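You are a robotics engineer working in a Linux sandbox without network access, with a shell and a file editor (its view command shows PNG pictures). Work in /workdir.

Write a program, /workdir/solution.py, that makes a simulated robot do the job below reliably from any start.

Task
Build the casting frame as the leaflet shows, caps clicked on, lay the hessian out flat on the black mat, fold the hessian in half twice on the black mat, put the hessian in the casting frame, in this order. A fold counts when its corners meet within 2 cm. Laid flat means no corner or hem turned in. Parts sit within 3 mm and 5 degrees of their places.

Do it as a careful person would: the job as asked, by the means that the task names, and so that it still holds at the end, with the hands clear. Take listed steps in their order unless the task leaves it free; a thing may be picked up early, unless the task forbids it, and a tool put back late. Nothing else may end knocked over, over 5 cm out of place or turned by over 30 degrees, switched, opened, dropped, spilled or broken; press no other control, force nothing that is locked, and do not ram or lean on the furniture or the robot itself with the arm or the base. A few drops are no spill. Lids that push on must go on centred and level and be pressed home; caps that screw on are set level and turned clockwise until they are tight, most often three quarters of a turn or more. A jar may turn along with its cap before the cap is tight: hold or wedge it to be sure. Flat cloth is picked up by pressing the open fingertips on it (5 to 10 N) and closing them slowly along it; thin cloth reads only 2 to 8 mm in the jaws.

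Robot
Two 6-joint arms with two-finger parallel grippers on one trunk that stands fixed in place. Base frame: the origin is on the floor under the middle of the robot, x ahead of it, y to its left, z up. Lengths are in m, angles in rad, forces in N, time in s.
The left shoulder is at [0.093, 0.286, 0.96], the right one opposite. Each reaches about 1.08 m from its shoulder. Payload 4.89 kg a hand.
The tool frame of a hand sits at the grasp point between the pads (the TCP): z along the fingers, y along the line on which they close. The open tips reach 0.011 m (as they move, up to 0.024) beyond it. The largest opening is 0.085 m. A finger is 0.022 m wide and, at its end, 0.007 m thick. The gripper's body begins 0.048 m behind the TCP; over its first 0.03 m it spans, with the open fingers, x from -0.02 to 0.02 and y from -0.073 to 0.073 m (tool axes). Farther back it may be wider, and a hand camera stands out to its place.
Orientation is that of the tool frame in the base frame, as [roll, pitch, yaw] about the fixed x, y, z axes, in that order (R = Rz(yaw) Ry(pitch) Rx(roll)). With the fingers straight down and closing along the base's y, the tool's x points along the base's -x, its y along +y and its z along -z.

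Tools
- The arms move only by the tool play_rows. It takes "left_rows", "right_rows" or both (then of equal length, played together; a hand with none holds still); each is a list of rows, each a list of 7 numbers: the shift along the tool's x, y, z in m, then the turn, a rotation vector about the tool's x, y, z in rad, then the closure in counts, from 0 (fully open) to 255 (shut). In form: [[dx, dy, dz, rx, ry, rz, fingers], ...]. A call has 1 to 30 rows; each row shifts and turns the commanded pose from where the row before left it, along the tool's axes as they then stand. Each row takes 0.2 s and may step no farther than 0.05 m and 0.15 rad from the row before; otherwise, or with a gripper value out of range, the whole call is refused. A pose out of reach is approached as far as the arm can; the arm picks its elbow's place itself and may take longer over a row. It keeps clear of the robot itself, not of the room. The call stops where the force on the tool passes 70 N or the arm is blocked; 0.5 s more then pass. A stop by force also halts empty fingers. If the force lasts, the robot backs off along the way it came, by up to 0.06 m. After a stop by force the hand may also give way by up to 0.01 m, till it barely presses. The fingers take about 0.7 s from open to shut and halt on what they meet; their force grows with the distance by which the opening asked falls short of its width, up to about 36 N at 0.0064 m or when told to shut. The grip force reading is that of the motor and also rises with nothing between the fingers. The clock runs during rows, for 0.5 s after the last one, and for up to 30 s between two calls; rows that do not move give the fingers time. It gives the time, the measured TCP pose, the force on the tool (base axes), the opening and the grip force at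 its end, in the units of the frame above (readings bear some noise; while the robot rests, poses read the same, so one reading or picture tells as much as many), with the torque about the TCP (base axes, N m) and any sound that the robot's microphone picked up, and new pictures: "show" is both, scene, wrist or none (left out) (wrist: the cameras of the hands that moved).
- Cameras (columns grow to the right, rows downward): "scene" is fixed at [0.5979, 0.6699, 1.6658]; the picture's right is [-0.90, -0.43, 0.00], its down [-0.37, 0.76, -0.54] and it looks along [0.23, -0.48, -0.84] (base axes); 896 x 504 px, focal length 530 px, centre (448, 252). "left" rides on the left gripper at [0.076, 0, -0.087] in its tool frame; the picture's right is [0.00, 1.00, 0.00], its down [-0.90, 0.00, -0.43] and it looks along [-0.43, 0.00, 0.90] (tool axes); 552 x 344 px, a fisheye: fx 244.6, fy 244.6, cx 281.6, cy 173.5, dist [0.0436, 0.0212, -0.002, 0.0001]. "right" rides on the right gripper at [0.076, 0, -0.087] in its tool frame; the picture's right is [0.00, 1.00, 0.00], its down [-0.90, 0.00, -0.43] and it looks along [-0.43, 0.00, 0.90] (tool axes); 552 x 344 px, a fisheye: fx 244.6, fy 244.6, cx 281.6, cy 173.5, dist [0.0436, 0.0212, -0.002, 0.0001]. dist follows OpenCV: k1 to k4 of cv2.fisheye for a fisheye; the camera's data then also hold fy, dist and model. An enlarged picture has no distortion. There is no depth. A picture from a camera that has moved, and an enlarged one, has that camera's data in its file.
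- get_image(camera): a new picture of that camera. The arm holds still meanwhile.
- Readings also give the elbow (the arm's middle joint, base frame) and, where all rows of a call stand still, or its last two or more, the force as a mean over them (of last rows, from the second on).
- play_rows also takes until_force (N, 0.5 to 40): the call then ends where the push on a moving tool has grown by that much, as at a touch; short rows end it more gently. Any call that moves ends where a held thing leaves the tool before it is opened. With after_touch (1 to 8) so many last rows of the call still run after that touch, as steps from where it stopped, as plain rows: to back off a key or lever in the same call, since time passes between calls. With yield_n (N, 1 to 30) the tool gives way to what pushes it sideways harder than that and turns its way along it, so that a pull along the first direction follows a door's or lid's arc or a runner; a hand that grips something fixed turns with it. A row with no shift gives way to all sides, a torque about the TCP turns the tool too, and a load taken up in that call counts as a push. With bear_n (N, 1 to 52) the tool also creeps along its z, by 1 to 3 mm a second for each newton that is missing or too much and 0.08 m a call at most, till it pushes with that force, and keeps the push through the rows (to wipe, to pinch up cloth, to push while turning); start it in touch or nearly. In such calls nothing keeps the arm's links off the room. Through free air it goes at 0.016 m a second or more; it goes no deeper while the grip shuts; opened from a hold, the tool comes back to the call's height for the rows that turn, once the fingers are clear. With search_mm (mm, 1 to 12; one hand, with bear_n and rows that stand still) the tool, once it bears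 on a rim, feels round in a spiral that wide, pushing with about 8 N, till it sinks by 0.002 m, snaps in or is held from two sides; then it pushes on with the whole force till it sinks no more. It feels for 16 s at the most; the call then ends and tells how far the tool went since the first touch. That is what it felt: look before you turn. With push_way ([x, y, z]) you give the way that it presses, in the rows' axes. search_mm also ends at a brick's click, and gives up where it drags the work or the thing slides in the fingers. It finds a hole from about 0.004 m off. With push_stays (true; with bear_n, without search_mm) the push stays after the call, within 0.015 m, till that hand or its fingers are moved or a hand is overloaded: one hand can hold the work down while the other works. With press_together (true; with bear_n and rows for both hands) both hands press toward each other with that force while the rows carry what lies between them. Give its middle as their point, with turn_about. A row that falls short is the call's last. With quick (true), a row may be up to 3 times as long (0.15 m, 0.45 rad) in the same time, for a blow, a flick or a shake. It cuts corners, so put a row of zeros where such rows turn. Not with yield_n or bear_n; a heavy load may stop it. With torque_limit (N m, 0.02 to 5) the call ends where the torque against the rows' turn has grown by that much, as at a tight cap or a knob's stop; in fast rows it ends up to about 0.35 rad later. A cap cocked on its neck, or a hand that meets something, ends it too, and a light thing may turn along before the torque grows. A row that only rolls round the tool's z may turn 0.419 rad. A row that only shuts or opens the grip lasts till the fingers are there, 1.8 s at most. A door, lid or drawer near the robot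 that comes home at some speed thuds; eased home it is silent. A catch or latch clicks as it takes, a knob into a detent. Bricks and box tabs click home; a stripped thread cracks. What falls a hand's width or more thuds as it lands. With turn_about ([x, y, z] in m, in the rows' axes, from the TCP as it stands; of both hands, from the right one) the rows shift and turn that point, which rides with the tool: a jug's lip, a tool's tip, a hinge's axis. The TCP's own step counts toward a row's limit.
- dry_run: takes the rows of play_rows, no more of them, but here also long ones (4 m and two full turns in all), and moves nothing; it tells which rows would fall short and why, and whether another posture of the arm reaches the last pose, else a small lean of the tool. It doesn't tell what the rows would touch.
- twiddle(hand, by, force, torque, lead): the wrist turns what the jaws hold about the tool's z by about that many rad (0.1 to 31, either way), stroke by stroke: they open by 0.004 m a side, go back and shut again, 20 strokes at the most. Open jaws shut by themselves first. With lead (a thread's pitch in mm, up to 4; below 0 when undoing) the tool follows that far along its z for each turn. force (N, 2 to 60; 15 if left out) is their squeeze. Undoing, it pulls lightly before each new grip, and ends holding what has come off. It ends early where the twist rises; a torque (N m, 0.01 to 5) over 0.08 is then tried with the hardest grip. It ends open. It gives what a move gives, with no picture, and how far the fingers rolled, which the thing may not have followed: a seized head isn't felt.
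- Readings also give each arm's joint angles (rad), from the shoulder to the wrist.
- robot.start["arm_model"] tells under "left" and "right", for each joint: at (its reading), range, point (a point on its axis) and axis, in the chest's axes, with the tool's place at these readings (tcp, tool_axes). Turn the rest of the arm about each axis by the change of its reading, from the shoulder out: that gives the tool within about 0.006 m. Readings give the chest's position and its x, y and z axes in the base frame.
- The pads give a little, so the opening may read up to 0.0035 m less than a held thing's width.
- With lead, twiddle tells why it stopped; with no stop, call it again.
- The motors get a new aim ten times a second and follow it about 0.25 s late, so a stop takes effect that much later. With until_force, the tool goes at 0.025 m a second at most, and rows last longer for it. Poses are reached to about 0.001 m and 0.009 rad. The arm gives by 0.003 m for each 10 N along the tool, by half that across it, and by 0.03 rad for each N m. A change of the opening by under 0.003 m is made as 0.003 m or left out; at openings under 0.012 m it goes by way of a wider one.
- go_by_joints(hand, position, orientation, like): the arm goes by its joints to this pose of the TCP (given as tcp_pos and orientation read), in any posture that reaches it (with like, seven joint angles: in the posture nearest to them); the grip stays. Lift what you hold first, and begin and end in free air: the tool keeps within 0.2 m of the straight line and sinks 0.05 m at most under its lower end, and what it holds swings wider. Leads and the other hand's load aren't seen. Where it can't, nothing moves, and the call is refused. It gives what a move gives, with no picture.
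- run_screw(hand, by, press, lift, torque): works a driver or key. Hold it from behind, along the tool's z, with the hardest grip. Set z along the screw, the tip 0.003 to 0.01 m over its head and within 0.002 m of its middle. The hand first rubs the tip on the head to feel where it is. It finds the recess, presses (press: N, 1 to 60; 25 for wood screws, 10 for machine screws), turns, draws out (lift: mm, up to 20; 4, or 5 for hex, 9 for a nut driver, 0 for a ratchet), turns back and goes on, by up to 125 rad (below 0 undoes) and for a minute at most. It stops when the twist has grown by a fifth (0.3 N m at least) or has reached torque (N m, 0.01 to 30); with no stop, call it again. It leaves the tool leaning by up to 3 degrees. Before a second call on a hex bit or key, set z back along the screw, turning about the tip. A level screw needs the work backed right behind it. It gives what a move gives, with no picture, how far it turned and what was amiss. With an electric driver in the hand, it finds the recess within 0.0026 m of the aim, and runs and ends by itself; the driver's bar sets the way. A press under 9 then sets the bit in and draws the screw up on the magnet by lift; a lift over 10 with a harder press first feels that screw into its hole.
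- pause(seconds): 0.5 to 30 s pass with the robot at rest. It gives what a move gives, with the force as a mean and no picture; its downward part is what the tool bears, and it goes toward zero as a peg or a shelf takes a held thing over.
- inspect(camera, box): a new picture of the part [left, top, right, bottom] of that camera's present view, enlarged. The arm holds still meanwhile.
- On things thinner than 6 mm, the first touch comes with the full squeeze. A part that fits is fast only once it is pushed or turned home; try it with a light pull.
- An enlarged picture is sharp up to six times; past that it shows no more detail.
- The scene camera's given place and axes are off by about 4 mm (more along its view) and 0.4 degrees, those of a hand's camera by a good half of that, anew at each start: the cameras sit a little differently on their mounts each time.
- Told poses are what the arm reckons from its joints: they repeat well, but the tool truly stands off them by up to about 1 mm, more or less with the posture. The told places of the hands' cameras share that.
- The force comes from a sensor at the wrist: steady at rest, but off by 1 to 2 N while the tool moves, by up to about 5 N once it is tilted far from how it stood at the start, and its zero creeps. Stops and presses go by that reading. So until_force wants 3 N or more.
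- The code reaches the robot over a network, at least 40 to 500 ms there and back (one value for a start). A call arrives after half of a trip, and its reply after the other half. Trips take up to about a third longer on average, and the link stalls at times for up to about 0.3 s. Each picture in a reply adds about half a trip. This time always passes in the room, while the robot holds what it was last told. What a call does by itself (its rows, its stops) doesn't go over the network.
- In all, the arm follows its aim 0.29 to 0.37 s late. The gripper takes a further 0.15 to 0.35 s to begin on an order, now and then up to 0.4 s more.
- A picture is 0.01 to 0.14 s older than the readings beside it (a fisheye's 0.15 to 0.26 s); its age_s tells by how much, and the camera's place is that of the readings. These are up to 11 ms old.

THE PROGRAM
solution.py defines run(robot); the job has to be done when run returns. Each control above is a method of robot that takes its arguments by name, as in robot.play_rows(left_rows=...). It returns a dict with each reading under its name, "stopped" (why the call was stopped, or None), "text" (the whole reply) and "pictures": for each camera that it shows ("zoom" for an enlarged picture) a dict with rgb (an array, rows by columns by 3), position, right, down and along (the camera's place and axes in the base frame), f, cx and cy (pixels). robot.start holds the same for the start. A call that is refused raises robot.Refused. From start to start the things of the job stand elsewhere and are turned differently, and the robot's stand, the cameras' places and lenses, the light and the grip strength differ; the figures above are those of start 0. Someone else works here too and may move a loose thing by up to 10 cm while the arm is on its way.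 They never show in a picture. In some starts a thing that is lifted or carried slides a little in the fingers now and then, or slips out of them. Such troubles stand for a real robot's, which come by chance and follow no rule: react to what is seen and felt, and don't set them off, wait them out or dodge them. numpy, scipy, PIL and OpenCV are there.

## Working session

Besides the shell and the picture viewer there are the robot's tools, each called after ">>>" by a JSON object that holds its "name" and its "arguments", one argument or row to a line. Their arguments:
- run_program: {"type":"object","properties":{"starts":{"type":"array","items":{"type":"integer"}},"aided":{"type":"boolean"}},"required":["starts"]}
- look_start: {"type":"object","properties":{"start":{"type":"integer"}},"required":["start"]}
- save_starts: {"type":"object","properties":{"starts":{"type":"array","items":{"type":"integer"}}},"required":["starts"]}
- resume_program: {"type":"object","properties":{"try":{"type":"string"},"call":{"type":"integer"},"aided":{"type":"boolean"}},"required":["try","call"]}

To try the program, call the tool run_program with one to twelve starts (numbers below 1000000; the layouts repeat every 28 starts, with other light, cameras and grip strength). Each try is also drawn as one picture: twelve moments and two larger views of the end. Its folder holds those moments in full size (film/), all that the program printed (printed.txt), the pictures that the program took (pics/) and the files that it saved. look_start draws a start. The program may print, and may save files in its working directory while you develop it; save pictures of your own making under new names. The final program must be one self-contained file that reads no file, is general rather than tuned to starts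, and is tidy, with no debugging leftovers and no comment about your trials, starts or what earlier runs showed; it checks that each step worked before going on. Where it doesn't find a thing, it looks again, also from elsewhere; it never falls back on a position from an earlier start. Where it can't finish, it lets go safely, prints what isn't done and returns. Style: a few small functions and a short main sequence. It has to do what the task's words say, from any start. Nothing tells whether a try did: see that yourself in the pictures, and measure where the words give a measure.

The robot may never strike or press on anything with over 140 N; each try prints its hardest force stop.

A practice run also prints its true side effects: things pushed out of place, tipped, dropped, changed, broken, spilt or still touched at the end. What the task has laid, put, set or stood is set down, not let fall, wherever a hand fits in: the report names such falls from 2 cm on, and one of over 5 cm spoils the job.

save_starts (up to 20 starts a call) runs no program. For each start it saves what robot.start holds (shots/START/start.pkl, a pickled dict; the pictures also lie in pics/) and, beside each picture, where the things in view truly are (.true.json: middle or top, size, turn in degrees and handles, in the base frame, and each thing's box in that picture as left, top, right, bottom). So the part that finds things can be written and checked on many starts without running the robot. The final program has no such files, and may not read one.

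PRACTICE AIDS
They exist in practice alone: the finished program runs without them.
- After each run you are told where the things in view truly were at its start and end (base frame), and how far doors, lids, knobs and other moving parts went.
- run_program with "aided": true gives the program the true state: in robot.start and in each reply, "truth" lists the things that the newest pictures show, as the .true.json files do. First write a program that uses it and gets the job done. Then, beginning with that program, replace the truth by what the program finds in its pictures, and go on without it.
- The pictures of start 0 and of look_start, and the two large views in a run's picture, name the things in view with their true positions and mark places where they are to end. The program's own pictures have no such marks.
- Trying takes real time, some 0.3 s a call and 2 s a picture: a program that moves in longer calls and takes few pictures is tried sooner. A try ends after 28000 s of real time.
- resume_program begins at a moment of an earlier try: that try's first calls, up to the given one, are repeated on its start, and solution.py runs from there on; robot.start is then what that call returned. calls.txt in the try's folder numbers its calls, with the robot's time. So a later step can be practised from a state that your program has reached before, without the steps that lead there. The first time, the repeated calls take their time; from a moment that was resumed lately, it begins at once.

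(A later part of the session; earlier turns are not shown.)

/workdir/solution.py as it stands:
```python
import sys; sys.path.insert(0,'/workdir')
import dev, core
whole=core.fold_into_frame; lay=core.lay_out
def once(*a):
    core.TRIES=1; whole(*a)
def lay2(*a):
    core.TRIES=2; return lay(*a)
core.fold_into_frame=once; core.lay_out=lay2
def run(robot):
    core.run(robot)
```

```bash
cd /workdir; grep -vE "thread|strip" runs/126_start138/log.txt | cut -c1-400 | head -60
```

```text
[13 p6 14s] frame [ 0.7697  0.3035  0.7593 -0.0603] [-1.5614 -1.1398 -1.5567  0.0782  0.2949  0.2112] 0.0004
[19 p8 22s] state None
[23 p10 31s] closer [  0.9477   0.2887 -85.6704]
[30 p10 37s] gripped L[0.9454 0.3203 0.7779][-85.5  -0.2  -0.1] F[-0.2, 0.1, 0.5] T[-0.03, 0.0, -0.03] w=0.018
[32 p10 41s]    * {'stopped': 'stopped in row 14 (left hand): the held thing left the tool; the commanded pose is now the measured one'}
[33 p11 42s] in hand [ 0.7399 -2.5748 -3.7176] [0.0523 0.1081 0.     1.0726 0.     0.2494] 0.0000 [([0.757, 0.174, 0.764], 98), ([1.002, 0.281, 0.758], 0)]
[33 p11 42s] LOST [{'name': 'long fence', 'centre': [0.757, 0.174, 0.764], 'size': [0.248, 0.018, 0.036], 'yaw': -39.0, 'tilt': 98, 'foot_top_z': [0.74, 0.789]}, {'name': 'long fence', 'centre': [1.002, 0.281, 0.758], 'size': [0.248, 0.018, 0.036], 'yaw': -93.0, 'tilt': 0, 'foot_top_z': [0.74, 0.776]}]
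[37 p13 49s] closer [  1.0022   0.2794 -92.8291]
[44 p13 55s] gripped L[1.0022 0.3117 0.7787][-92.5   7.7  -0.5] F[-0.1, 0.5, 0.2] T[-0.05, -0.03, 0.01] w=0.018
[47 p14 60s] in hand [-2.1411 -0.9759 -0.1938] [0.19   0.0659 0.     1.0071 0.     0.3822] 0.0180 [([0.757, 0.174, 0.764], 98), ([0.768, 0.21, 0.85], 1)]
[60 p14 74s] caught
[77 p14 90s] home L[0.7402 0.211  0.816 ][-0.  -0.1 -0. ] F[3.3, 5.4, -1.2] T[0.15, 0.02, 0.01] w=0.018 [ 0.7398  0.2105  0.7963 -0.0603]
[81 p14 95s] down L[0.8479 0.2111 0.8313][-0.  -0.2  0.1] F[-0.8, 0.3, 1.0] T[-0.06, -0.05, 0.0] w=0.0 [ 0.8476  0.2104  0.8178 -0.0603]
[82 p14 99s] jiggled L[0.8487 0.2107 0.831 ][ 0.   0.3 -0.2] F[2.6, -0.5, 5.7] T[0.08, 0.01, 0.0] w=0.0
[83 p14 100s] down L[0.848  0.2104 0.831 ][-0.   0.1 -0.1] F[1.0, -0.2, 2.0] T[0.06, 0.01, 0.0] w=0.0 [ 0.8476  0.2104  0.8178 -0.0603]
[84 p14 103s] jiggled L[0.8484 0.2109 0.8309][ 0.  -0.1 -0.2] F[1.6, 0.1, 5.6] T[0.0, 0.0, 0.0] w=0.0
[85 p14 104s] down L[0.8484 0.2109 0.8307][ 0.  -0.3 -0.2] F[-0.8, -0.5, 1.6] T[0.05, 0.03, 0.0] w=0.0 [ 0.8476  0.2104  0.8178 -0.0603]
[86 p14 108s] jiggled L[0.8486 0.2118 0.8307][ 0.   0.3 -0. ] F[4.2, 0.3, 6.7] T[0.03, -0.09, 0.0] w=0.0
[87 p14 109s] down L[0.8485 0.2116 0.8306][0.  0.1 0.1] F[0.1, -0.2, 2.3] T[0.02, -0.05, -0.01] w=0.0 [ 0.8476  0.2104  0.8178 -0.0603]
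[88 p14 113s] jiggled L[0.849  0.2127 0.8306][-0.1 -0.2  0.1] F[1.8, 2.5, 5.0] T[0.08, 0.0, -0.03] w=0.0
[89 p14 114s] down L[0.848  0.2122 0.8306][-0.1  0.   0.2] F[0.4, -0.1, 2.3] T[0.06, -0.09, 0.01] w=0.0 [ 0.8476  0.2104  0.8178 -0.0603]
[92 p14 117s] down L[0.6915 0.2104 0.8385][-0.1 -0.3 -0.1] F[0.0, -0.4, 2.4] T[0.03, -0.08, 0.02] w=0.0 [ 0.6916  0.2105  0.8178 -0.0603]
[93 p14 120s] jiggled L[0.6924 0.2103 0.8384][-0.1 -0.  -0.3] F[0.2, -1.4, 5.2] T[-0.01, -0.08, 0.01] w=0.0
[94 p14 122s] down L[0.692  0.2099 0.8382][-0.1  0.2 -0.4] F[0.2, -0.9, 2.6] T[0.0, -0.04, 0.0] w=0.0 [ 0.6916  0.2105  0.8178 -0.0603]
[95 p14 125s] jiggled L[0.6922 0.2098 0.8382][-0.1  0.   0. ] F[-0.9, -1.3, 7.1] T[-0.08, -0.01, 0.0] w=0.0
[96 p14 126s] down L[0.6917 0.2096 0.8382][-0.1  0.1  0. ] F[0.3, -0.9, 2.7] T[0.0, -0.01, 0.02] w=0.0 [ 0.6916  0.2105  0.8178 -0.0603]
[97 p14 130s] jiggled L[0.6923 0.21   0.8384][-0.1  0.3  0. ] F[1.7, -0.7, 4.6] T[0.02, -0.05, 0.02] w=0.0
[98 p14 131s] down L[0.6919 0.2098 0.8382][-0.1  0.1 -0. ] F[-0.5, -0.7, 3.3] T[-0.01, 0.07, 0.02] w=0.0 [ 0.6916  0.2105  0.8178 -0.0603]
[99 p14 134s] jiggled L[0.6929 0.2104 0.8381][-0.1  0.1 -0.2] F[2.5, -0.7, 5.1] T[-0.06, -0.1, 0.01] w=0.0
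[100 p14 135s] down L[0.6929 0.2104 0.8382][-0.1  0.1 -0.1] F[-0.5, 0.3, 4.0] T[-0.07, 0.0, 0.0] w=0.0 [ 0.6916  0.2105  0.8178 -0.0603]
[101 p14 136s] pressed home [12.8319 20.4319] [([0.757, 0.172, 0.765], 94), ([0.77, 0.211, 0.796], 4)]
[103 p14 138s] down L[0.848  0.2103 0.8311][-0.1 -0.1 -0. ] F[-0.8, -0.2, 1.8] T[0.0, 0.06, 0.02] w=0.0 [ 0.8476  0.2104  0.8178 -0.0603]
[104 p14 141s] jiggled L[0.8489 0.2098 0.8307][-0.1  0.1 -0.1] F[3.1, -1.3, 5.4] T[-0.04, -0.08, 0.03] w=0.0
[105 p14 142s] down L[0.8488 0.2098 0.8305][-0.1 -0.2 -0. ] F[-0.7, 0.6, 2.0] T[-0.09, 0.06, 0.01] w=0.0 [ 0.8476  0.2104  0.8178 -0.0603]
[106 p14 147s] jiggled L[0.849  0.2105 0.8306][-0.1  0.   0. ] F[1.6, 0.2, 6.0] T[0.03, -0.01, 0.0] w=0.0
[107 p14 148s] down L[0.8492 0.2106 0.8305][-0.1  0.1 -0.1] F[1.4, -0.2, 2.8] T[-0.02, -0.02, 0.0] w=0.0 [ 0.8476  0.2104  0.8178 -0.0603]
[108 p14 151s] jiggled L[0.849  0.2117 0.8306][-0.1  0.1  0.2] F[2.6, 1.7, 4.9] T[0.06, -0.03, -0.02] w=0.0
[109 p14 152s] down L[0.8491 0.2117 0.8305][-0.1  0.   0.1] F[0.0, -0.2, 2.5] T[0.02, 0.04, 0.02] w=0.0 [ 0.8476  0.2104  0.8178 -0.0603]
[110 p14 155s] jiggled L[0.8489 0.2119 0.8305][-0.1  0.   0.2] F[-0.3, 2.2, 6.6] T[0.09, 0.05, -0.01] w=0.0
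[111 p14 157s] down L[0.8489 0.2119 0.8304][-0.2  0.1  0.3] F[1.3, 0.4, 1.8] T[-0.04, 0.06, 0.0] w=0.0 [ 0.8476  0.2104  0.8178 -0.0603]
[114 p14 160s] down L[0.6924 0.2102 0.8389][ 0.4  0.2 -0.1] F[0.5, -0.3, 1.9] T[0.02, 0.02, 0.01] w=0.0 [ 0.6916  0.2105  0.8178 -0.0603]
[115 p14 163s] jiggled L[0.6929 0.2098 0.8385][ 0.4  0.3 -0.2] F[-0.8, -2.0, 6.4] T[0.02, 0.05, 0.04] w=0.0
[116 p14 164s] down L[0.6924 0.2095 0.8383][ 0.2  0.3 -0.1] F[-0.4, -1.9, 3.3] T[0.1, 0.03, 0.04] w=0.0 [ 0.6916  0.2105  0.8178 -0.0603]
[117 p14 168s] jiggled L[0.6929 0.2097 0.8384][ 0.1  0.2 -0.1] F[0.2, -1.7, 5.9] T[-0.03, -0.01, 0.02] w=0.0
[118 p14 169s] down L[0.6925 0.2096 0.8383][ 0.2  0.1 -0. ] F[0.2, -1.5, 3.3] T[0.05, 0.05, 0.01] w=0.0 [ 0.6916  0.2105  0.8178 -0.0603]
[119 p14 172s] jiggled L[0.6933 0.2097 0.8382][ 0.1  0.4 -0.1] F[2.7, -1.2, 5.2] T[-0.03, -0.03, 0.01] w=0.0
[120 p14 173s] down L[0.6928 0.2099 0.8381][ 0.2  0.1 -0. ] F[-0.8, -0.5, 3.3] T[0.02, 0.03, 0.03] w=0.0 [ 0.6916  0.2105  0.8178 -0.0603]
[121 p14 177s] jiggled L[0.6934 0.21   0.8381][ 0.2  0.2 -0. ] F[-0.5, -0.8, 6.0] T[0.03, 0.06, 0.02] w=0.0
[122 p14 179s] down L[0.6935 0.21   0.8382][ 0.   0.1 -0.1] F[-0.3, 0.0, 3.3] T[0.02, 0.04, 0.02] w=0.0 [ 0.6916  0.2105  0.8178 -0.0603]
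[123 p14 180s] pressed home [12.6319 20.4319] [([0.758, 0.171, 0.765], 94), ([0.769, 0.211, 0.796], 4)]
[125 p14 182s] down L[0.8482 0.2108 0.8309][-0.1 -0.4  0.1] F[-0.3, -0.4, 0.6] T[0.05, -0.04, 0.02] w=0.0 [ 0.8476  0.2104  0.8178 -0.0603]
[126 p14 185s] jiggled L[0.8487 0.2103 0.8307][-0.1 -0.1  0.2] F[1.4, 0.6, 5.8] T[0.0, 0.02, -0.01] w=0.0
[127 p14 187s] down L[0.8486 0.2101 0.8305][-0.1 -0.1  0.2] F[-0.8, -0.4, 2.2] T[-0.02, 0.05, 0.01] w=0.0 [ 0.8476  0.2104  0.8178 -0.0603]
[128 p14 193s] jiggled L[0.8489 0.2108 0.8305][-0.1  0.2 -0.2] F[1.9, 0.3, 6.2] T[0.05, -0.07, -0.01] w=0.0
[129 p14 195s] down L[0.8488 0.2108 0.8303][-0.1 -0.  -0.2] F[-0.7, 0.2, 2.3] T[-0.03, 0.01, 0.01] w=0.0 [ 0.8476  0.2104  0.8178 -0.0603]
[130 p14 199s] jiggled L[0.8489 0.2112 0.8304][-0.1  0.1  0.1] F[1.0, 2.1, 5.2] T[0.08, 0.07, -0.01] w=0.0
[131 p14 201s] down L[0.8487 0.2109 0.8304][-0.2  0.2  0.2] F[0.4, -0.2, 1.7] T[0.1, -0.01, 0.0] w=0.0 [ 0.8476  0.2104  0.8178 -0.0603]
[132 p14 206s] jiggled L[0.8493 0.2114 0.8303][-0.2 -0.1  0.1] F[2.0, 1.7, 5.3] T[0.14, 0.0, -0.04] w=0.0
[133 p14 207s] down L[0.8486 0.2109 0.8303][-0.2 -0.1  0.2] F[0.7, 0.5, 1.6] T[0.02, -0.02, 0.02] w=0.0 [ 0.8476  0.2104  0.8178 -0.0603]
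[136 p14 210s] down L[0.6912 0.2104 0.8416][-0.2 -0.  -0.2] F[-1.2, -0.5, 2.5] T[0.05, 0.02, 0.0] w=0.0 [ 0.6916  0.2105  0.8178 -0.0603]
```

```bash
cd /workdir; grep -vE "strip|closer|down L|jiggled" runs/126_start134/log.txt | cut -c1-260 | sed -n '/p19 /,$p' | head -70
```

```text
[194 p19 217s]    * {'stopped': 'stopped in row 5 (left hand): the held thing left the tool; the commanded pose is now the measured one'}
[194 p19 217s] gripped L[1.0096 0.0867 0.7801][-91.   25.7  -0.9] F[-0.1, -1.9, 0.7] T[0.26, 0.01, 0.1] w=0.0182
[197 p20 221s] in hand [ 0.5192 -0.3044 -4.2856] [0.3804 0.2696 0.     1.0145 0.     1.1591] 0.0182 [([0.661, 0.304, 0.776], 0), ([0.879, 0.305, 0.85], 1)]
[202 p20 226s] thread L[0.8785 0.3219 0.8359][-90.1  -0.2  -0.1] F[0.2, 0.3, -1.1] T[0.01, 0.02, -0.03] w=0.0182
[203 p20 226s] thread L[0.8787 0.3221 0.8333][-90.1  -0.2  -0.1] F[0.4, 0.0, -1.0] T[0.02, 0.06, -0.01] w=0.0182
[204 p20 227s] thread L[0.8787 0.3222 0.8319][-90.1  -0.2  -0.1] F[0.3, 0.2, -0.9] T[0.01, 0.04, -0.02] w=0.0182
[205 p20 228s] thread L[0.8787 0.322  0.8305][-90.1  -0.2  -0.1] F[0.2, 0.0, -1.0] T[0.03, 0.03, -0.01] w=0.0182
[206 p20 229s] thread L[0.8788 0.3222 0.828 ][-90.1  -0.2  -0.1] F[-0.2, -0.4, -1.5] T[0.05, -0.03, 0.02] w=0.0182
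[207 p20 230s] thread L[0.879  0.322  0.8269][-90.1  -0.2  -0.1] F[0.1, -0.2, -1.1] T[0.02, 0.02, -0.01] w=0.0182
[208 p20 231s] thread L[0.8789 0.3223 0.8247][-90.1  -0.2  -0.1] F[-0.3, -0.1, -1.2] T[0.03, -0.03, -0.01] w=0.0182
[209 p20 232s] thread L[0.8788 0.3219 0.8232][-90.1  -0.2  -0.1] F[0.2, 0.2, -1.2] T[-0.02, 0.04, -0.02] w=0.0182
[210 p20 233s] thread L[0.8787 0.3222 0.8218][-90.   -0.2   0.2] F[-1.1, 0.1, 0.7] T[0.12, 0.0, 0.08] w=0.0182
[211 p20 233s] thread L[0.8786 0.3224 0.8195][-90.1  -0.2  -0.1] F[-0.4, -0.2, -1.1] T[0.06, 0.04, 0.04] w=0.0182
[212 p20 234s] thread L[0.8783 0.3223 0.8176][-90.1  -0.2  -0.1] F[-0.5, 0.1, -1.1] T[0.02, -0.01, 0.02] w=0.0182
[213 p20 235s] thread L[0.8787 0.3222 0.8165][-90.   -0.3  -0. ] F[-2.4, 1.6, 0.1] T[0.06, -0.01, 0.08] w=0.0182
[214 p20 236s] thread L[0.8788 0.3224 0.8147][-90.   -0.2  -0. ] F[-0.4, 0.8, -0.6] T[0.03, 0.01, 0.04] w=0.0182
[215 p20 238s] thread L[0.8787 0.3224 0.8145][-90.   -0.1   0.1] F[-0.6, 0.3, 2.8] T[0.12, 0.07, 0.06] w=0.0182
[216 p20 239s] caught low
[216 p20 239s] thread L[0.8789 0.3224 0.8144][-90.   -0.3   0.2] F[-3.8, 4.0, 0.5] T[0.1, 0.11, 0.05] w=0.0182
[217 p20 240s] thread L[0.8789 0.3224 0.8144][-90.   -0.3   0.2] F[-2.3, 2.3, 0.2] T[0.12, 0.06, 0.08] w=0.0182
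[218 p20 241s] thread L[0.8789 0.3224 0.8144][-90.   -0.3   0.2] F[-2.5, 2.4, 0.4] T[0.11, 0.01, 0.07] w=0.0182
[219 p20 242s] thread L[0.8789 0.3224 0.8144][-90.   -0.3   0.2] F[-2.3, 2.3, 0.4] T[0.12, 0.04, 0.06] w=0.0182
[220 p20 243s] thread L[0.8781 0.3223 0.8143][-90.   -0.1   0.1] F[1.3, 2.6, -0.3] T[0.08, 0.03, 0.05] w=0.0182
[221 p20 244s] thread L[0.8782 0.3223 0.8142][-90.1  -0.2   0.1] F[-0.1, 1.2, 3.3] T[0.12, 0.07, 0.03] w=0.0182
[222 p20 246s] caught low
[222 p20 246s] thread L[0.8784 0.3222 0.8142][-90.    0.    0.2] F[-1.0, 6.1, 0.0] T[0.17, 0.0, -0.2] w=0.0182
[223 p20 247s] thread L[0.8786 0.3222 0.8142][-90.   -0.1   0.2] F[-1.2, 3.1, 0.1] T[0.01, 0.01, -0.03] w=0.0182
[224 p20 248s] thread L[0.8789 0.3222 0.814 ][-89.9  -0.1   0.2] F[-0.8, 3.2, 0.0] T[0.02, 0.04, -0.02] w=0.0182
[225 p20 249s] thread L[0.8788 0.3223 0.8139][-89.9  -0.1   0.2] F[0.3, 0.6, -0.6] T[0.03, 0.04, 0.01] w=0.0182
[226 p20 250s] thread L[0.8789 0.3223 0.8138][-89.9  -0.    0.4] F[-0.2, -0.3, 2.1] T[0.15, -0.02, -0.02] w=0.0182
[227 p20 251s] caught low
[227 p20 251s] thread L[0.8789 0.3223 0.814 ][-89.9  -0.1   0.3] F[-1.3, 2.6, -1.7] T[0.01, 0.07, -0.03] w=0.0182
[228 p20 252s] thread L[0.8788 0.3222 0.8139][-89.9   0.    0.3] F[0.0, 3.6, 0.7] T[0.04, 0.03, -0.02] w=0.0182
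[229 p20 253s] thread L[0.8789 0.3222 0.8138][-89.9  -0.1   0.3] F[-2.3, 2.3, 1.7] T[0.11, 0.05, -0.03] w=0.0182
[230 p20 254s] thread L[0.8789 0.3223 0.8138][-89.9   0.    0.3] F[-2.6, 2.1, 2.1] T[0.23, 0.05, -0.04] w=0.0182
[231 p20 255s] thread L[0.8788 0.3223 0.8138][-89.9   0.    0.3] F[-2.3, 2.2, 1.6] T[0.22, 0.1, -0.04] w=0.0182
[232 p20 256s] thread L[0.8785 0.3223 0.8138][-89.9   0.3   0.3] F[1.9, 2.1, 1.3] T[0.19, 0.01, -0.02] w=0.0182
[233 p20 257s] caught low
[233 p20 257s] thread L[0.8787 0.3222 0.814 ][-90.1   0.    0.2] F[-1.1, 4.7, -1.4] T[0.13, 0.08, -0.11] w=0.0182
[234 p20 258s] thread L[0.8779 0.3222 0.8144][-89.8   0.1   0.1] F[0.8, 4.5, -1.8] T[0.07, 0.05, 0.02] w=0.0182
[235 p20 259s] thread L[0.8781 0.3223 0.8144][-89.9   0.1   0.1] F[0.3, 3.1, -1.6] T[0.09, 0.07, -0.05] w=0.0182
[236 p20 260s] thread L[0.8783 0.3223 0.8144][-89.9   0.1   0.1] F[-0.8, 3.2, 1.6] T[0.1, 0.11, -0.03] w=0.0182
[237 p20 261s] thread L[0.8784 0.3223 0.8143][-89.9   0.1   0.1] F[-0.7, 3.2, 1.9] T[0.09, 0.08, -0.02] w=0.0182
[238 p20 262s] thread L[0.8783 0.3223 0.8143][-89.9   0.2   0.2] F[0.6, 0.9, 1.8] T[0.12, 0.08, -0.01] w=0.0182
[239 p20 263s] caught low
[239 p20 263s] thread L[0.8785 0.3223 0.8146][-90.    0.1   0.1] F[-0.3, 2.7, -1.6] T[0.06, 0.11, -0.04] w=0.0182
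[240 p20 265s] thread L[0.8785 0.3223 0.8145][-89.9   0.    0. ] F[-1.7, 3.1, 1.5] T[0.01, 0.14, -0.02] w=0.0182
[241 p20 266s] thread L[0.8785 0.3223 0.8145][-89.9   0.    0.1] F[-1.7, 2.8, 1.4] T[0.05, 0.13, -0.02] w=0.0182
[242 p20 267s] thread L[0.8785 0.3223 0.8144][-89.9   0.    0.1] F[-1.8, 2.9, 1.4] T[0.06, 0.12, -0.03] w=0.0182
[243 p20 268s] thread L[0.8785 0.3223 0.8144][-89.9   0.1   0.1] F[0.1, 0.4, 1.8] T[0.12, 0.08, -0.02] w=0.0182
[244 p20 269s] caught low
[244 p20 269s] thread L[0.8785 0.3222 0.8147][-89.9   0.1   0.1] F[-0.7, 5.4, -1.9] T[0.07, 0.07, -0.07] w=0.0182
[245 p20 270s] thread L[0.8785 0.3223 0.8148][-89.9   0.    0.1] F[-0.7, 2.5, -2.0] T[0.08, 0.12, -0.03] w=0.0182
[246 p20 271s] thread L[0.8786 0.3223 0.8145][-89.9   0.    0. ] F[-2.0, 2.8, 1.2] T[0.01, 0.1, -0.02] w=0.0182
[247 p20 272s] thread L[0.8786 0.3223 0.8145][-89.9   0.    0. ] F[-1.8, 2.3, 0.8] T[0.08, 0.14, -0.03] w=0.0182
[248 p20 273s] thread L[0.8786 0.3223 0.8144][-89.9   0.    0.1] F[-2.5, 2.5, 3.4] T[0.09, 0.15, -0.04] w=0.0182
[249 p20 274s] thread L[0.8785 0.3223 0.8144][-89.9   0.2   0.1] F[-0.8, 0.6, 3.1] T[0.12, 0.08, -0.01] w=0.0182
[250 p20 275s] caught low
[250 p20 275s] thread L[0.8784 0.3223 0.8143][-89.9   0.2   0.2] F[0.7, 3.7, -0.5] T[0.07, 0.02, -0.02] w=0.0182
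[251 p20 276s] thread L[0.8785 0.3223 0.8143][-89.9   0.1   0.1] F[-0.9, 2.5, -0.2] T[0.08, 0.09, -0.05] w=0.0182
[252 p20 277s] thread L[0.8786 0.3223 0.8143][-89.9   0.1   0.2] F[-2.5, 2.4, 3.8] T[0.11, 0.11, -0.02] w=0.0182
[253 p20 278s] thread L[0.8785 0.3223 0.8142][-89.9   0.1   0.2] F[-2.4, 2.2, 3.3] T[0.15, 0.12, -0.02] w=0.0182
[254 p20 279s] thread L[0.8785 0.3223 0.8142][-89.9   0.1   0.2] F[-2.2, 2.4, 3.5] T[0.14, 0.13, -0.02] w=0.0182
[255 p20 281s] thread L[0.8783 0.3223 0.8142][-89.9   0.3   0.3] F[1.4, 1.3, 2.9] T[0.21, 0.03, -0.02] w=0.0182
[256 p20 282s] caught low
[256 p20 282s] thread L[0.878  0.3223 0.8142][-89.9   0.2   0.3] F[0.8, 3.4, -0.2] T[0.19, 0.08, -0.02] w=0.0182
[257 p20 283s] thread L[0.8781 0.3223 0.8142][-89.9  -0.    0.2] F[-0.7, 2.5, 0.1] T[0.16, 0.07, -0.03] w=0.0182
[258 p20 285s] thread L[0.8783 0.3223 0.8142][-89.9   0.1   0.3] F[-1.5, 2.4, 3.4] T[0.21, 0.14, -0.01] w=0.0182
[259 p20 286s] caught low
[259 p20 286s] thread L[0.8785 0.3222 0.8141][-89.9   0.1   0.3] F[-0.3, 5.2, 0.1] T[0.21, 0.11, -0.05] w=0.0182
```

```bash
cd /workdir; grep -vE "thread|down L|jiggled" runs/126_start144/log.txt | cut -c1-330 | sed -n '/p1[5-9] /,$p' | head -60; cat runs/126_start144/printed.txt
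```

```text
[127 p16 166s] closer [  0.994    0.0546 -89.1897]
[134 p16 174s] gripped L[0.988  0.071  0.7791][-89.2  21.1   0.3] F[0.0, 1.2, -1.4] T[-0.18, -0.08, -0.03] w=0.0179
[137 p17 179s] in hand [-0.107   0.2664  1.8944] [0.1784 0.4165 0.     1.2934 0.     1.1233] 0.0179 [([0.662, 0.305, 0.85], 0), ([1.046, 0.035, 0.758], 0)]
[163 p17 204s] home L[0.6613 0.3224 0.7962][-90.    0.1  -0.1] F[5.6, -0.1, -1.4] T[0.06, -0.09, 0.05] w=0.0179 [  0.6621   0.3232   0.7966 -90.1696]
[171 p17 215s] pressed home [-0.073 -0.073] [([0.661, 0.305, 0.776], 0), ([1.046, 0.035, 0.758], 0)]
[176 p19 225s] closer [  1.0457   0.0358 -91.842 ]
[183 p19 235s] gripped L[1.0362 0.0964 0.784 ][-91.4  35.   -0.8] F[-1.9, 1.9, 5.9] T[-0.1, -0.16, -0.11] w=0.0224
[197 p25 263s] strip 0.8863 [1.0346 0.0368 0.7676] -94.0000
[199 p26 267s] strip 0.9478 [1.0335 0.041  0.7676] -90.0000
[199 p26 267s] on its side [  1.0457   0.0359 -91.206 ] [1.2021 0.9889 1.0024 1.2334 1.0014 1.4445]
[199 p26 267s] stray [  1.043    0.0389 -90.7237] [  1.0457   0.0359 -91.206 ] [([0.661, 0.305, 0.776], -90.0, 0), ([1.045, 0.034, 0.749], -91.0, 90)]
[200 p26 270s]    * {'stopped': 'stopped in row 16 (left hand): the arm was blocked (forearm on something outside); the commanded pose is now the measured one', 'the left forearm leant on something, up to 37 N': ''}
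[201 p26 271s]    * {'stopped': 'stopped in row 8 (left hand): the arm was blocked (forearm on something outside); the commanded pose is now the measured one', 'the left forearm leant on something, up to 81 N': '', 'hardest press of base, trunk or arm so far': '81 N'}
[201 p26 271s] pressing L[1.0649 0.0424 0.8502][ -1.1  61.9 -23.6] F[2.0, 2.0, -4.2] T[-0.27, -0.39, -0.28] w=0.0692
[202 p26 275s]    * {'hardest press of base, trunk or arm so far': '81 N'}
[203 p26 277s]    * {'left hand out of reach, approached as far as the arm can': 'row 11 (row 11: joint 3 at its end (1 is at the shoulder); short by 0.002 m and 0.0 rad)', 'hardest press of base, trunk or arm so far': '81 N'}
[203 p26 277s] dragged L[1.0414 0.2004 0.7857][-0.7 19.7 -7.4] F[-0.1, 0.7, -0.7] T[-0.09, -0.07, 0.01] w=0.0692
[204 p26 277s]    * {'hardest press of base, trunk or arm so far': '81 N'}
[205 p26 279s]    * {'hardest press of base, trunk or arm so far': '81 N'}
[207 p27 282s]    * {'hardest press of base, trunk or arm so far': '81 N'}
[209 p28 286s]    * {'hardest press of base, trunk or arm so far': '81 N'}
[211 p29 290s]    * {'hardest press of base, trunk or arm so far': '81 N'}
[213 p30 294s]    * {'hardest press of base, trunk or arm so far': '81 N'}
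[215 p31 298s]    * {'hardest press of base, trunk or arm so far': '81 N'}
[216 p32 300s] strip 0.8852 [1.0354 0.0363 0.7676] -94.0000
[217 p32 302s]    * {'hardest press of base, trunk or arm so far': '81 N'}
[218 p33 303s] strip 0.9531 [1.035  0.0412 0.7676] -90.0000
[218 p33 303s] strip 0.7438 [1.215  0.0552 0.7676] -90.0000
[218 p33 304s] on its side [  1.0456   0.0357 -91.16  ] [1.2042 0.9773 0.9831 1.2621 0.9992 1.4499]
[218 p33 304s] stray [  1.0431   0.0402 -91.2165] [  1.0456   0.0357 -91.16  ] [([0.661, 0.305, 0.776], -90.0, 0), ([1.045, 0.034, 0.749], -91.0, 90)]
[219 p33 306s]    * {'stopped': 'stopped in row 16 (left hand): the arm was blocked (forearm on something outside); the commanded pose is now the measured one', 'the left forearm leant on something, up to 43 N': '', 'hardest press of base, trunk or arm so far': '81 N'}
[220 p33 307s]    * {'stopped': 'stopped in row 4 (left hand): the arm was blocked (forearm on something outside); the commanded pose is now the measured one', 'the left forearm leant on something, up to 82 N': '', 'hardest press of base, trunk or arm so far': '82 N'}
[220 p33 307s] pressing L[1.0616 0.038  0.8512][ -1.1  60.8 -23.8] F[2.9, 2.0, -2.8] T[-0.2, -0.15, -0.31] w=0.0692
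[221 p33 311s]    * {'hardest press of base, trunk or arm so far': '82 N'}
[222 p33 313s]    * {'left hand out of reach, approached as far as the arm can': 'row 11 (row 11: joint 3 at its end (1 is at the shoulder); short by 0.003 m and 0.017 rad)', 'hardest press of base, trunk or arm so far': '82 N'}
[222 p33 313s] dragged L[1.0405 0.1969 0.785 ][-0.3 19.4 -7.6] F[0.4, 0.7, -1.1] T[-0.09, -0.02, 0.01] w=0.0692
[223 p33 314s]    * {'hardest press of base, trunk or arm so far': '82 N'}
[224 p33 315s]    * {'hardest press of base, trunk or arm so far': '82 N'}
[226 p34 318s]    * {'hardest press of base, trunk or arm so far': '82 N'}
[228 p35 322s]    * {'hardest press of base, trunk or arm so far': '82 N'}
[230 p36 326s]    * {'hardest press of base, trunk or arm so far': '82 N'}
[232 p37 330s]    * {'hardest press of base, trunk or arm so far': '82 N'}
[234 p38 334s]    * {'hardest press of base, trunk or arm so far': '82 N'}
[235 p39 335s] strip 0.8919 [1.0313 0.0384 0.7676] -90.0000
[236 p39 338s]    * {'hardest press of base, trunk or arm so far': '82 N'}
[237 p40 339s] strip 0.9556 [1.0342 0.0413 0.7676] -90.0000
[237 p40 339s] on its side [  1.0456   0.0352 -91.2146] [1.2091 0.9366 0.984  0.     1.0148 1.3567]
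[237 p40 339s] stray [  1.0429   0.0401 -91.0334] None [([0.661, 0.305, 0.776], -90.0, 0), ([1.045, 0.034, 0.749], -91.0, 90)]
[238 p40 342s]    * {'stopped': 'stopped in row 16 (left hand): the arm was blocked (forearm on something outside); the commanded pose is now the measured one', 'the left forearm leant on something, up to 75 N': '', 'hardest press of base, trunk or arm so far': '82 N'}
[239 p40 343s]    * {'stopped': 'stopped in row 5 (left hand): the arm was blocked (forearm on something outside); the commanded pose is now the measured one', 'the left forearm leant on something, up to 80 N': '', 'hardest press of base, trunk or arm so far': '82 N'}
[239 p40 343s] pressing L[1.0656 0.0422 0.8577][ -0.8  63.  -23.6] F[2.3, 2.0, -4.4] T[-0.26, -0.4, -0.31] w=0.0712
[240 p40 347s]    * {'hardest press of base, trunk or arm so far': '82 N'}
[241 p40 348s]    * {'left hand out of reach, approached as far as the arm can': 'row 11 (row 11: joint 3 at its end (1 is at the shoulder); short by 0.004 m and 0.017 rad)', 'hardest press of base, trunk or arm so far': '82 N'}
[241 p40 348s] dragged L[1.0444 0.1977 0.7938][-0.7 20.5 -7.9] F[0.0, 0.9, -0.9] T[-0.11, -0.06, 0.0] w=0.0712
[242 p40 349s]    * {'hardest press of base, trunk or arm so far': '82 N'}
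[243 p40 350s]    * {'hardest press of base, trunk or arm so far': '82 N'}
[245 p41 354s]    * {'hardest press of base, trunk or arm so far': '82 N'}
[247 p42 358s]    * {'hardest press of base, trunk or arm so far': '82 N'}
[249 p43 363s]    * {'hardest press of base, trunk or arm so far': '82 N'}
[251 p44 367s]    * {'hardest press of base, trunk or arm so far': '82 N'}
Not done: build the casting frame; lay out and fold the hessian and put it in the frame (a short fence would not go on its pins).
```

```bash
cd /workdir; cat sm.py; for s in 133 137 139; do echo == $s; grep -E "GAPS (fold2|pinched|dragged|released|even|gripped|hang|down|frame)|excess|pinch L|pressed L" runs/126_start$s/log.txt | tail -16 | cut -c1-230; done
```

```text
import sys,pickle,cv2,numpy as np,glob
# sm.py cols width run:pic ...
cols,w=int(sys.argv[1]),int(sys.argv[2]); ims=[]
for a in sys.argv[3:]:
    r,n=a.split(':'); d=glob.glob(f'runs/{r}*')[0] if '_' not in r else glob.glob('runs/'+r.replace('_','_start'))[0]
    p=pickle.load(open(f'{d}/p{int(n):03d}.pkl','rb')); im=p['rgb'][...,::-1]; im=cv2.resize(im,(w,w)) if im.shape[0]==im.shape[1] else cv2.resize(im,(w,int(w*im.shape[0]/im.shape[1])))
    im=np.pad(im,((0,w-im.shape[0]),(0,0),(0,0))).copy(); cv2.putText(im,a,(4,14),0,0.5,(0,255,255),1); ims.append(im)
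while len(ims)%cols: ims.append(ims[0]*0)
cv2.imwrite('v/a.jpg',np.vstack([np.hstack(ims[i:i+cols]) for i in range(0,len(ims),cols)]),[1,88])
== 133
[427 p42 694s] excess -0.0039
[427 p42 694s] GAPS even 01:3 02:18 03:10 12:20 13:12 23:10 c [[844, 27, 744], [845, 24, 743], [835, 37, 756], [844, 33, 752]] 0.2800 0.7590
[433 p43 706s] excess -0.0021
[433 p43 706s] GAPS even 01:3 02:16 03:10 12:19 13:13 23:7 c [[844, 27, 744], [845, 24, 743], [838, 36, 756], [844, 33, 753]] 0.2800 0.7590
[439 p44 718s] pressed L[ 0.7253 -0.0226  0.759 ][1.1 0.1 0.3] F[-0.5, 2.2, 11.2] T[0.25, 0.05, -0.01] w=0.0862
[440 p44 720s] GAPS fold2 01:3 02:16 03:10 12:19 13:13 23:7 c [[844, 27, 744], [845, 24, 743], [838, 36, 756], [844, 33, 753]] 0.2800 0.7580
[450 p45 741s] pinch L[ 0.7256 -0.0334  0.7742][-89.4  19.9  -0.1] F[-2.1, 1.1, 2.0] T[-0.17, -0.06, -0.08] w=0.0109
[451 p46 742s] GAPS pinched 01:4 02:18 03:10 12:20 13:13 23:12 c [[848, 27, 745], [845, 24, 743], [837, 38, 755], [848, 33, 753]] 0.2600 0.7650
[453 p47 761s] GAPS dragged 01:2 02:32 03:18 12:31 13:19 23:24 c [[567, -107, 727], [569, -109, 727], [548, -132, 734], [556, -110, 742]] 0.2600 0.7720
[458 p48 771s] GAPS released 01:3 02:33 03:19 12:32 13:20 23:25 c [[570, -109, 724], [572, -112, 724], [549, -135, 726], [556, -113, 737]] 0.2800 0.7640
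[461 p49 777s] excess -0.0024
[461 p49 777s] GAPS even 01:3 02:33 03:19 12:32 13:20 23:25 c [[570, -109, 724], [572, -112, 724], [549, -135, 726], [556, -113, 737]] 0.2800 0.7640
[470 p51 797s] GAPS gripped 01:4 02:36 03:27 12:36 13:28 23:27 c [[561, -109, 739], [564, -112, 738], [544, -136, 757], [560, -116, 766]] 0.2900 0.7660
[473 p52 833s] GAPS hang 01:3 02:36 03:34 12:37 13:35 23:26 c [[840, 375, 973], [839, 373, 970], [859, 348, 989], [873, 364, 974]] 0.0800 0.9890
[475 p53 851s] GAPS down 01:2 02:39 03:32 12:40 13:33 23:24 c [[712, 371, 784], [712, 370, 782], [731, 348, 810], [740, 369, 800]] 0.2400 0.8100
[479 p54 861s] GAPS frame 01:3 02:26 03:12 12:26 13:14 23:24 c [[701, 375, 764], [703, 373, 762], [691, 352, 773], [703, 373, 776]] 0.2800 0.7830
== 137
[355 p33 434s] pinch L[ 0.7251 -0.0395  0.7688][-102.6   -0.    -0.1] F[-0.8, 0.3, 0.1] T[-0.01, -0.08, 0.02] w=0.0024
[396 p37 577s] pinch L[ 0.6659 -0.0486  0.7682][1.2 0.4 0. ] F[0.6, 2.2, 1.9] T[-0.21, -0.06, 0.02] w=0.002 R[ 0.8889 -0.0427  0.7679][1.4 0.8 0.1] F[0.0, 2.1, 2.6] T[0.0, 0.05, 0.01] w=0.0024
[419 p39 670s] excess -0.0025
[419 p39 670s] GAPS even 01:1 02:16 03:10 12:18 13:12 23:7 c [[846, 20, 744], [847, 19, 743], [838, 27, 757], [844, 23, 754]] 0.2700 0.7590
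[425 p40 681s] pressed L[ 0.7267 -0.0272  0.7593][-1.5 -0.1  0.3] F[-1.3, 2.8, 13.2] T[0.19, 0.07, 0.01] w=0.086
[426 p40 683s] GAPS fold2 01:1 02:16 03:10 12:17 13:11 23:8 c [[846, 20, 744], [847, 19, 743], [838, 27, 756], [845, 23, 754]] 0.2700 0.7580
[436 p41 705s] pinch L[ 0.7259 -0.039   0.777 ][-91.6  20.1  -0.8] F[-0.5, 0.3, 2.0] T[0.08, 0.02, -0.02] w=0.0132
[437 p42 706s] GAPS pinched 01:2 02:15 03:9 12:17 13:11 23:7 c [[848, 20, 745], [847, 19, 743], [839, 27, 756], [845, 23, 754]] 0.2400 0.7690
[439 p43 726s] GAPS dragged 01:2 02:27 03:23 12:26 13:22 23:4 c [[572, -113, 733], [572, -115, 732], [561, -132, 749], [564, -130, 747]] 0.2500 0.7690
[444 p44 734s] GAPS released 01:3 02:28 03:24 12:29 13:25 23:4 c [[573, -114, 731], [574, -116, 729], [560, -134, 747], [563, -131, 746]] 0.2700 0.7590
[447 p45 741s] excess -0.0034
[447 p45 741s] GAPS even 01:3 02:28 03:24 12:29 13:25 23:4 c [[573, -114, 731], [574, -116, 729], [560, -134, 747], [563, -131, 746]] 0.2700 0.7590
[456 p47 762s] GAPS gripped 01:3 02:24 03:19 12:23 13:18 23:5 c [[569, -114, 738], [569, -117, 736], [561, -134, 750], [564, -130, 748]] 0.2700 0.7600
[459 p48 805s] GAPS hang 01:4 02:30 03:23 12:31 13:24 23:7 c [[836, 370, 969], [833, 367, 970], [859, 351, 977], [854, 356, 975]] 0.0700 0.9770
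[461 p49 827s] GAPS down 01:2 02:32 03:25 12:33 13:26 23:7 c [[714, 367, 780], [712, 366, 780], [735, 351, 799], [731, 356, 795]] 0.2500 0.7990
[465 p50 838s] GAPS frame 01:2 02:23 03:19 12:23 13:19 23:4 c [[705, 372, 764], [705, 371, 762], [705, 352, 776], [706, 356, 775]] 0.2800 0.7830
== 139
[372 p40 449s] pinch L[ 0.7244 -0.0407  0.7676][-101.7   -0.1    0.2] F[-0.2, -0.9, 0.6] T[0.08, 0.0, 0.03] w=0.002
[412 p44 584s] pinch L[ 0.6634 -0.0495  0.7677][-0.1  0.1 -0.2] F[1.1, 0.5, 2.5] T[0.08, -0.1, 0.01] w=0.0023 R[ 0.8872 -0.0477  0.7675][0.4 0.1 0.3] F[2.7, 0.3, 3.3] T[0.06, 0.08, -0.02] w=0.0023
[435 p46 670s] excess -0.0059
[435 p46 670s] GAPS even 01:3 02:13 03:9 12:14 13:11 23:5 c [[848, 22, 745], [847, 20, 743], [840, 25, 755], [844, 27, 752]] 0.2700 0.7600
[441 p47 682s] excess -0.0018
[441 p47 682s] GAPS even 01:3 02:11 03:9 12:13 13:11 23:4 c [[848, 22, 745], [847, 20, 743], [843, 24, 755], [845, 27, 752]] 0.2500 0.7600
[447 p48 692s] pressed L[ 0.7276 -0.0263  0.7591][ 0.1 -0.   0.3] F[-1.9, 1.7, 11.5] T[0.34, -0.01, -0.01] w=0.0861
[448 p48 694s] GAPS fold2 01:3 02:10 03:9 12:13 13:11 23:4 c [[848, 22, 745], [847, 20, 743], [844, 24, 755], [845, 27, 752]] 0.2500 0.7580
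[458 p49 718s] pinch L[ 0.7291 -0.0372  0.7701][-90.   20.2  -0.2] F[-1.2, -0.9, 0.6] T[0.05, -0.04, 0.1] w=0.0043
[459 p50 719s] GAPS pinched 01:4 02:25 03:8 12:26 13:12 23:19 c [[849, 23, 745], [847, 20, 743], [831, 38, 755], [847, 28, 752]] 0.2400 0.7720
[461 p51 743s] GAPS dragged 01:2 02:41 03:16 12:41 13:18 23:34 c [[575, -111, 734], [577, -112, 733], [548, -141, 742], [567, -113, 748]] 0.2500 0.7740
[466 p52 753s] GAPS released 01:2 02:40 03:17 12:40 13:18 23:33 c [[576, -115, 732], [578, -117, 732], [549, -144, 738], [567, -117, 747]] 0.2900 0.7610
[469 p53 758s] excess 0.0036
[469 p53 758s] GAPS even 01:2 02:40 03:17 12:40 13:18 23:33 c [[576, -115, 732], [578, -117, 732], [549, -144, 738], [567, -117, 747]] 0.2900 0.7610
```

```bash
cd /workdir; python3 sm.py 4 450 126_133:45 126_133:48 126_133:50 126_133:54 126_137:41 126_137:44 126_137:46 126_137:50 126_139:49 126_139:52 126_139:54 126_135:53
```

```text
(no output)
```

View /workdir/v/a.jpg

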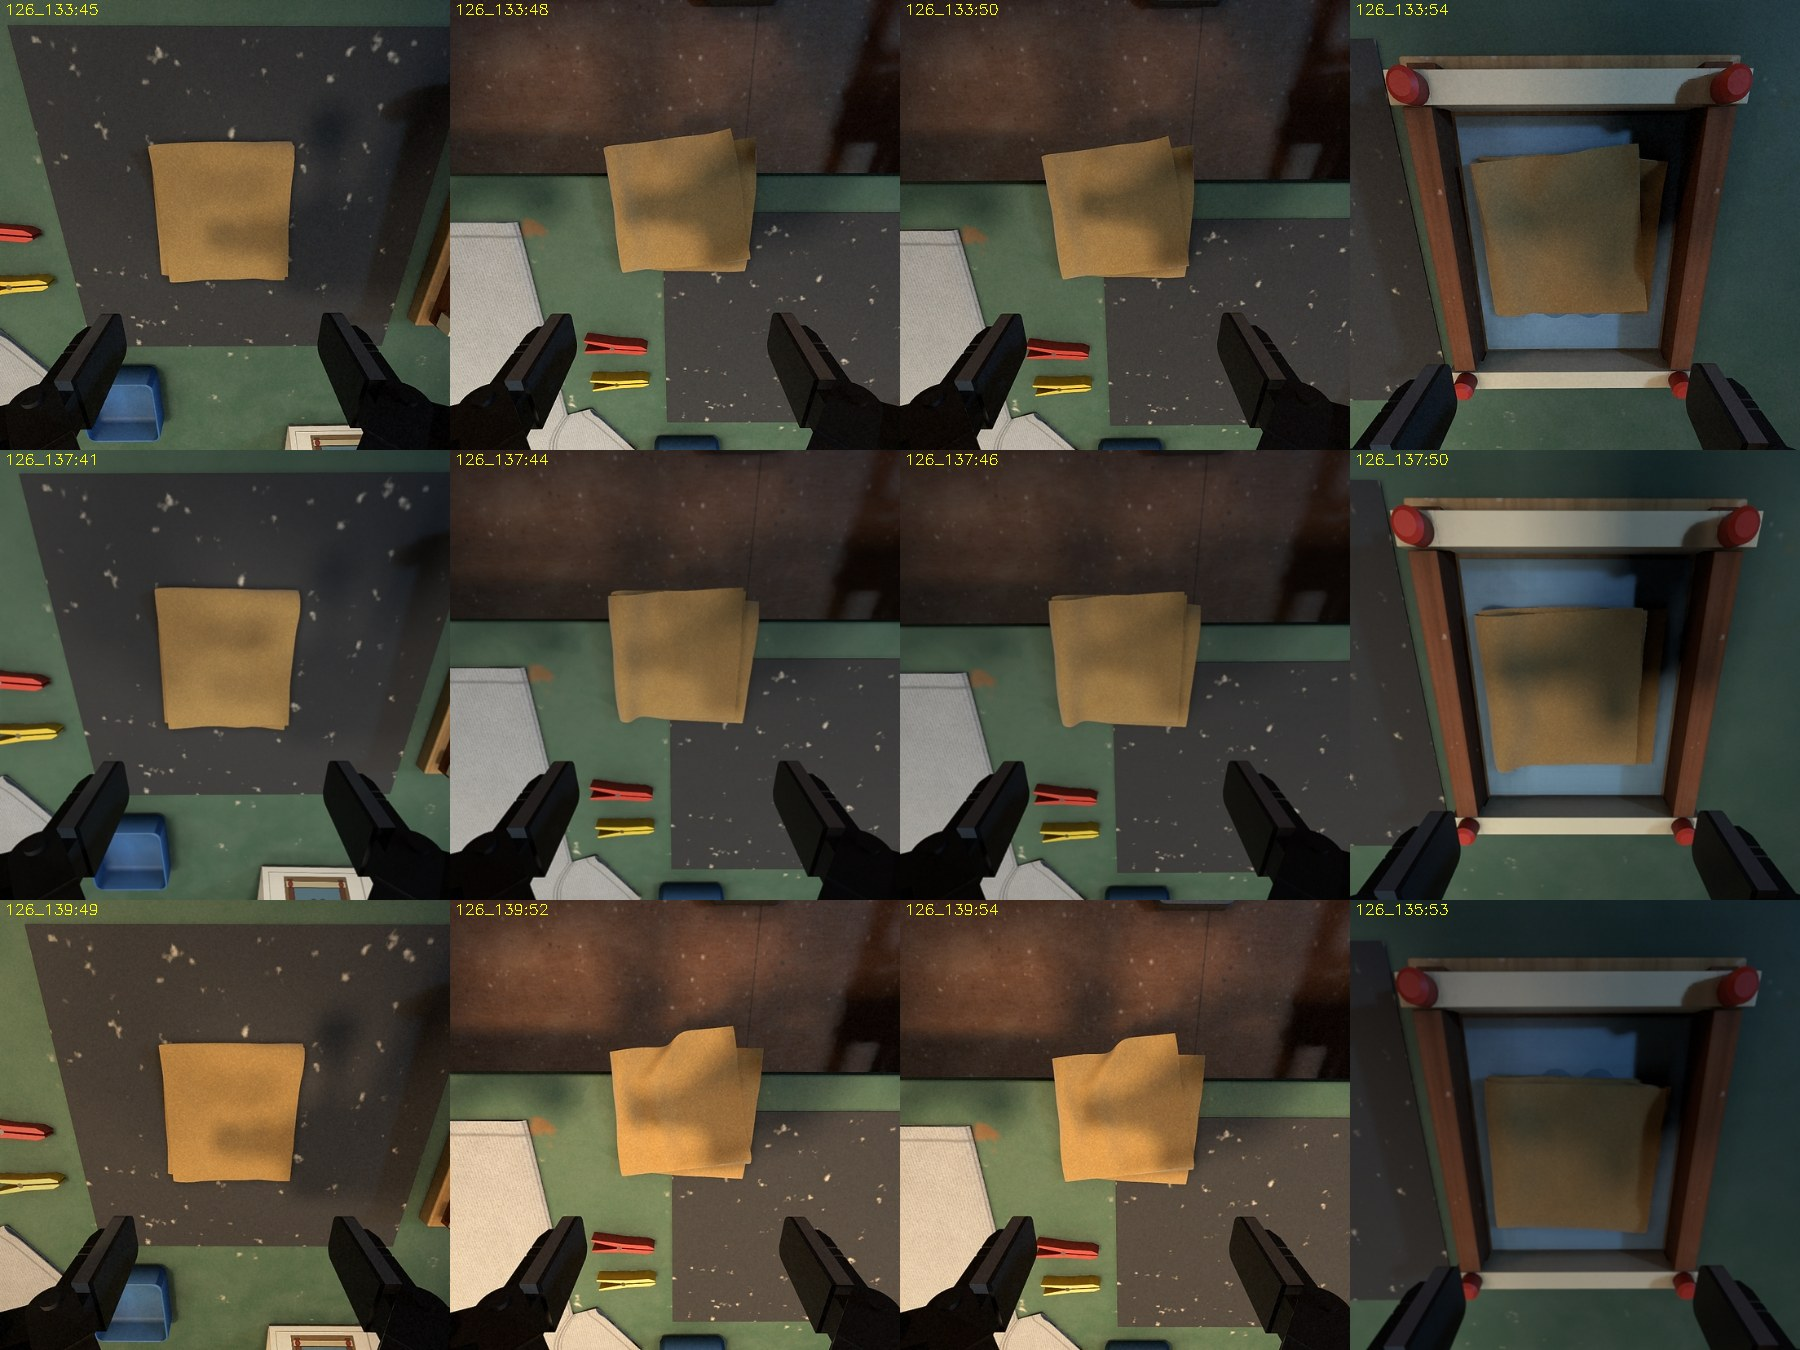

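```bash
cd /workdir; for r in $(ls runs | cut -d_ -f1 | sort -u | awk '$1>=40'); do d=$(ls -d runs/${r}_* | head -1); n=$(ls -d runs/${r}_* | wc -l); g=$(grep -hoE "Grip\([0-9][^)]*\)|tilt[ =][^:]{0,30}|scoop[a-z_]*\([^)]*\)" $d/solution.py 2>/dev/null | sort -u | head -6 | tr '\n' ' '); [ -n "$g" ] && echo "$r n=$n $g" | cut -c1-260; done
```

```text
040 n=1 tilt=5); near(R); rep(g,'pinched') 
042 n=1 tilt=7,z0=0.83); near(L); rep(g,'pi 
060 n=1 tilt * way) 
061 n=1 tilt * way) 
070 n=1 Grip(0.048,0.008,4,7,0) 
071 n=1 Grip(0.021,0.014,4,6,0.0) 
089 n=3 Grip(0.021, 0.014, 4, 5, 0.006) Grip(0.040, 0.004, 2, 8, 0) Grip(0.044, -0.006, 0, 8, 0) tilt * heading(yaw)) tilt * outward) tilt * way) 
091 n=1 Grip(0.021,0.014,10,5,0.006) 
092 n=1 Grip(0.021,0.014,10,5,0.006) 
101 n=1 tilt * way) 
102 n=1 Grip(0.013,0.014,25,5,0) Grip(0.021,0.014,0,10,0) Grip(0.021,0.014,10,5,0.006) Grip(0.021,0.014,35,5,0) Grip(0.032,0.014,10,5,0) 
103 n=1 Grip(0.013,0.014,25,5,0) Grip(0.021,0.014,0,10,0) Grip(0.021,0.014,10,5,0.006) Grip(0.021,0.014,35,5,0) Grip(0.032,0.014,10,5,0) 
104 n=1 Grip(0.013,0.014,25,5,0) Grip(0.021,0.014,0,10,0) Grip(0.021,0.014,10,5,0.006) Grip(0.021,0.014,35,5,0) Grip(0.032,0.014,10,5,0) 
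105 n=1 Grip(0.013,0.014,25,5,0) Grip(0.021,0.014,0,10,0) Grip(0.021,0.014,10,5,0.006) Grip(0.021,0.014,35,5,0) Grip(0.032,0.014,10,5,0) 
106 n=1 Grip(0.013,0.014,25,5,0) Grip(0.021,0.014,0,10,0) Grip(0.021,0.014,10,5,0.006) Grip(0.021,0.014,35,5,0) Grip(0.032,0.014,10,5,0) 
107 n=1 Grip(0.021,0.014,0,10,0) 
108 n=1 Grip(0.018,0.014,10,8,0.006) Grip(0.021,0.014,0,8,0.006) Grip(0.021,0.014,10,5,0.006) Grip(0.021,0.014,20,8,0.006) Grip(0.026,0.014,0,8,0) Grip(0.026,0.014,10,8,0.006) 
109 n=1 tilt=55) 
110 n=1 Grip(0.021,0.014,10,5,0.006) Grip(0.026,0.014,10,8,0.006) Grip(0.032,0.014,10,5,0) 
116 n=1 tilt * way) 
117 n=1 Grip(0.019,0.02,40,5,0.0) Grip(0.021,0.014,10,10,0.006) Grip(0.021,0.016,25,6,0.004) tilt * way) 
118 n=1 Grip(0.019,0.02,40,5,0.0) Grip(0.021,0.014,10,10,0.006) Grip(0.021,0.016,25,6,0.004) tilt * way) 
119 n=1 Grip(0.019,0.02,40,5,0.0) Grip(0.021,0.014,10,10,0.006) Grip(0.021,0.016,25,6,0.004) tilt * way) 
120 n=1 Grip(0.019,0.02,40,5,0.0) Grip(0.021,0.014,10,10,0.006) Grip(0.021,0.016,25,6,0.004) tilt * way) 
121 n=1 Grip(0.019,0.02,40,5,0.0) Grip(0.021,0.014,10,10,0.006) Grip(0.021,0.016,25,6,0.004) tilt * way) 
122 n=1 Grip(0.019,0.02,40,5,0.0) Grip(0.021,0.014,10,10,0.006) Grip(0.021,0.016,25,6,0.004) tilt * way) 
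```

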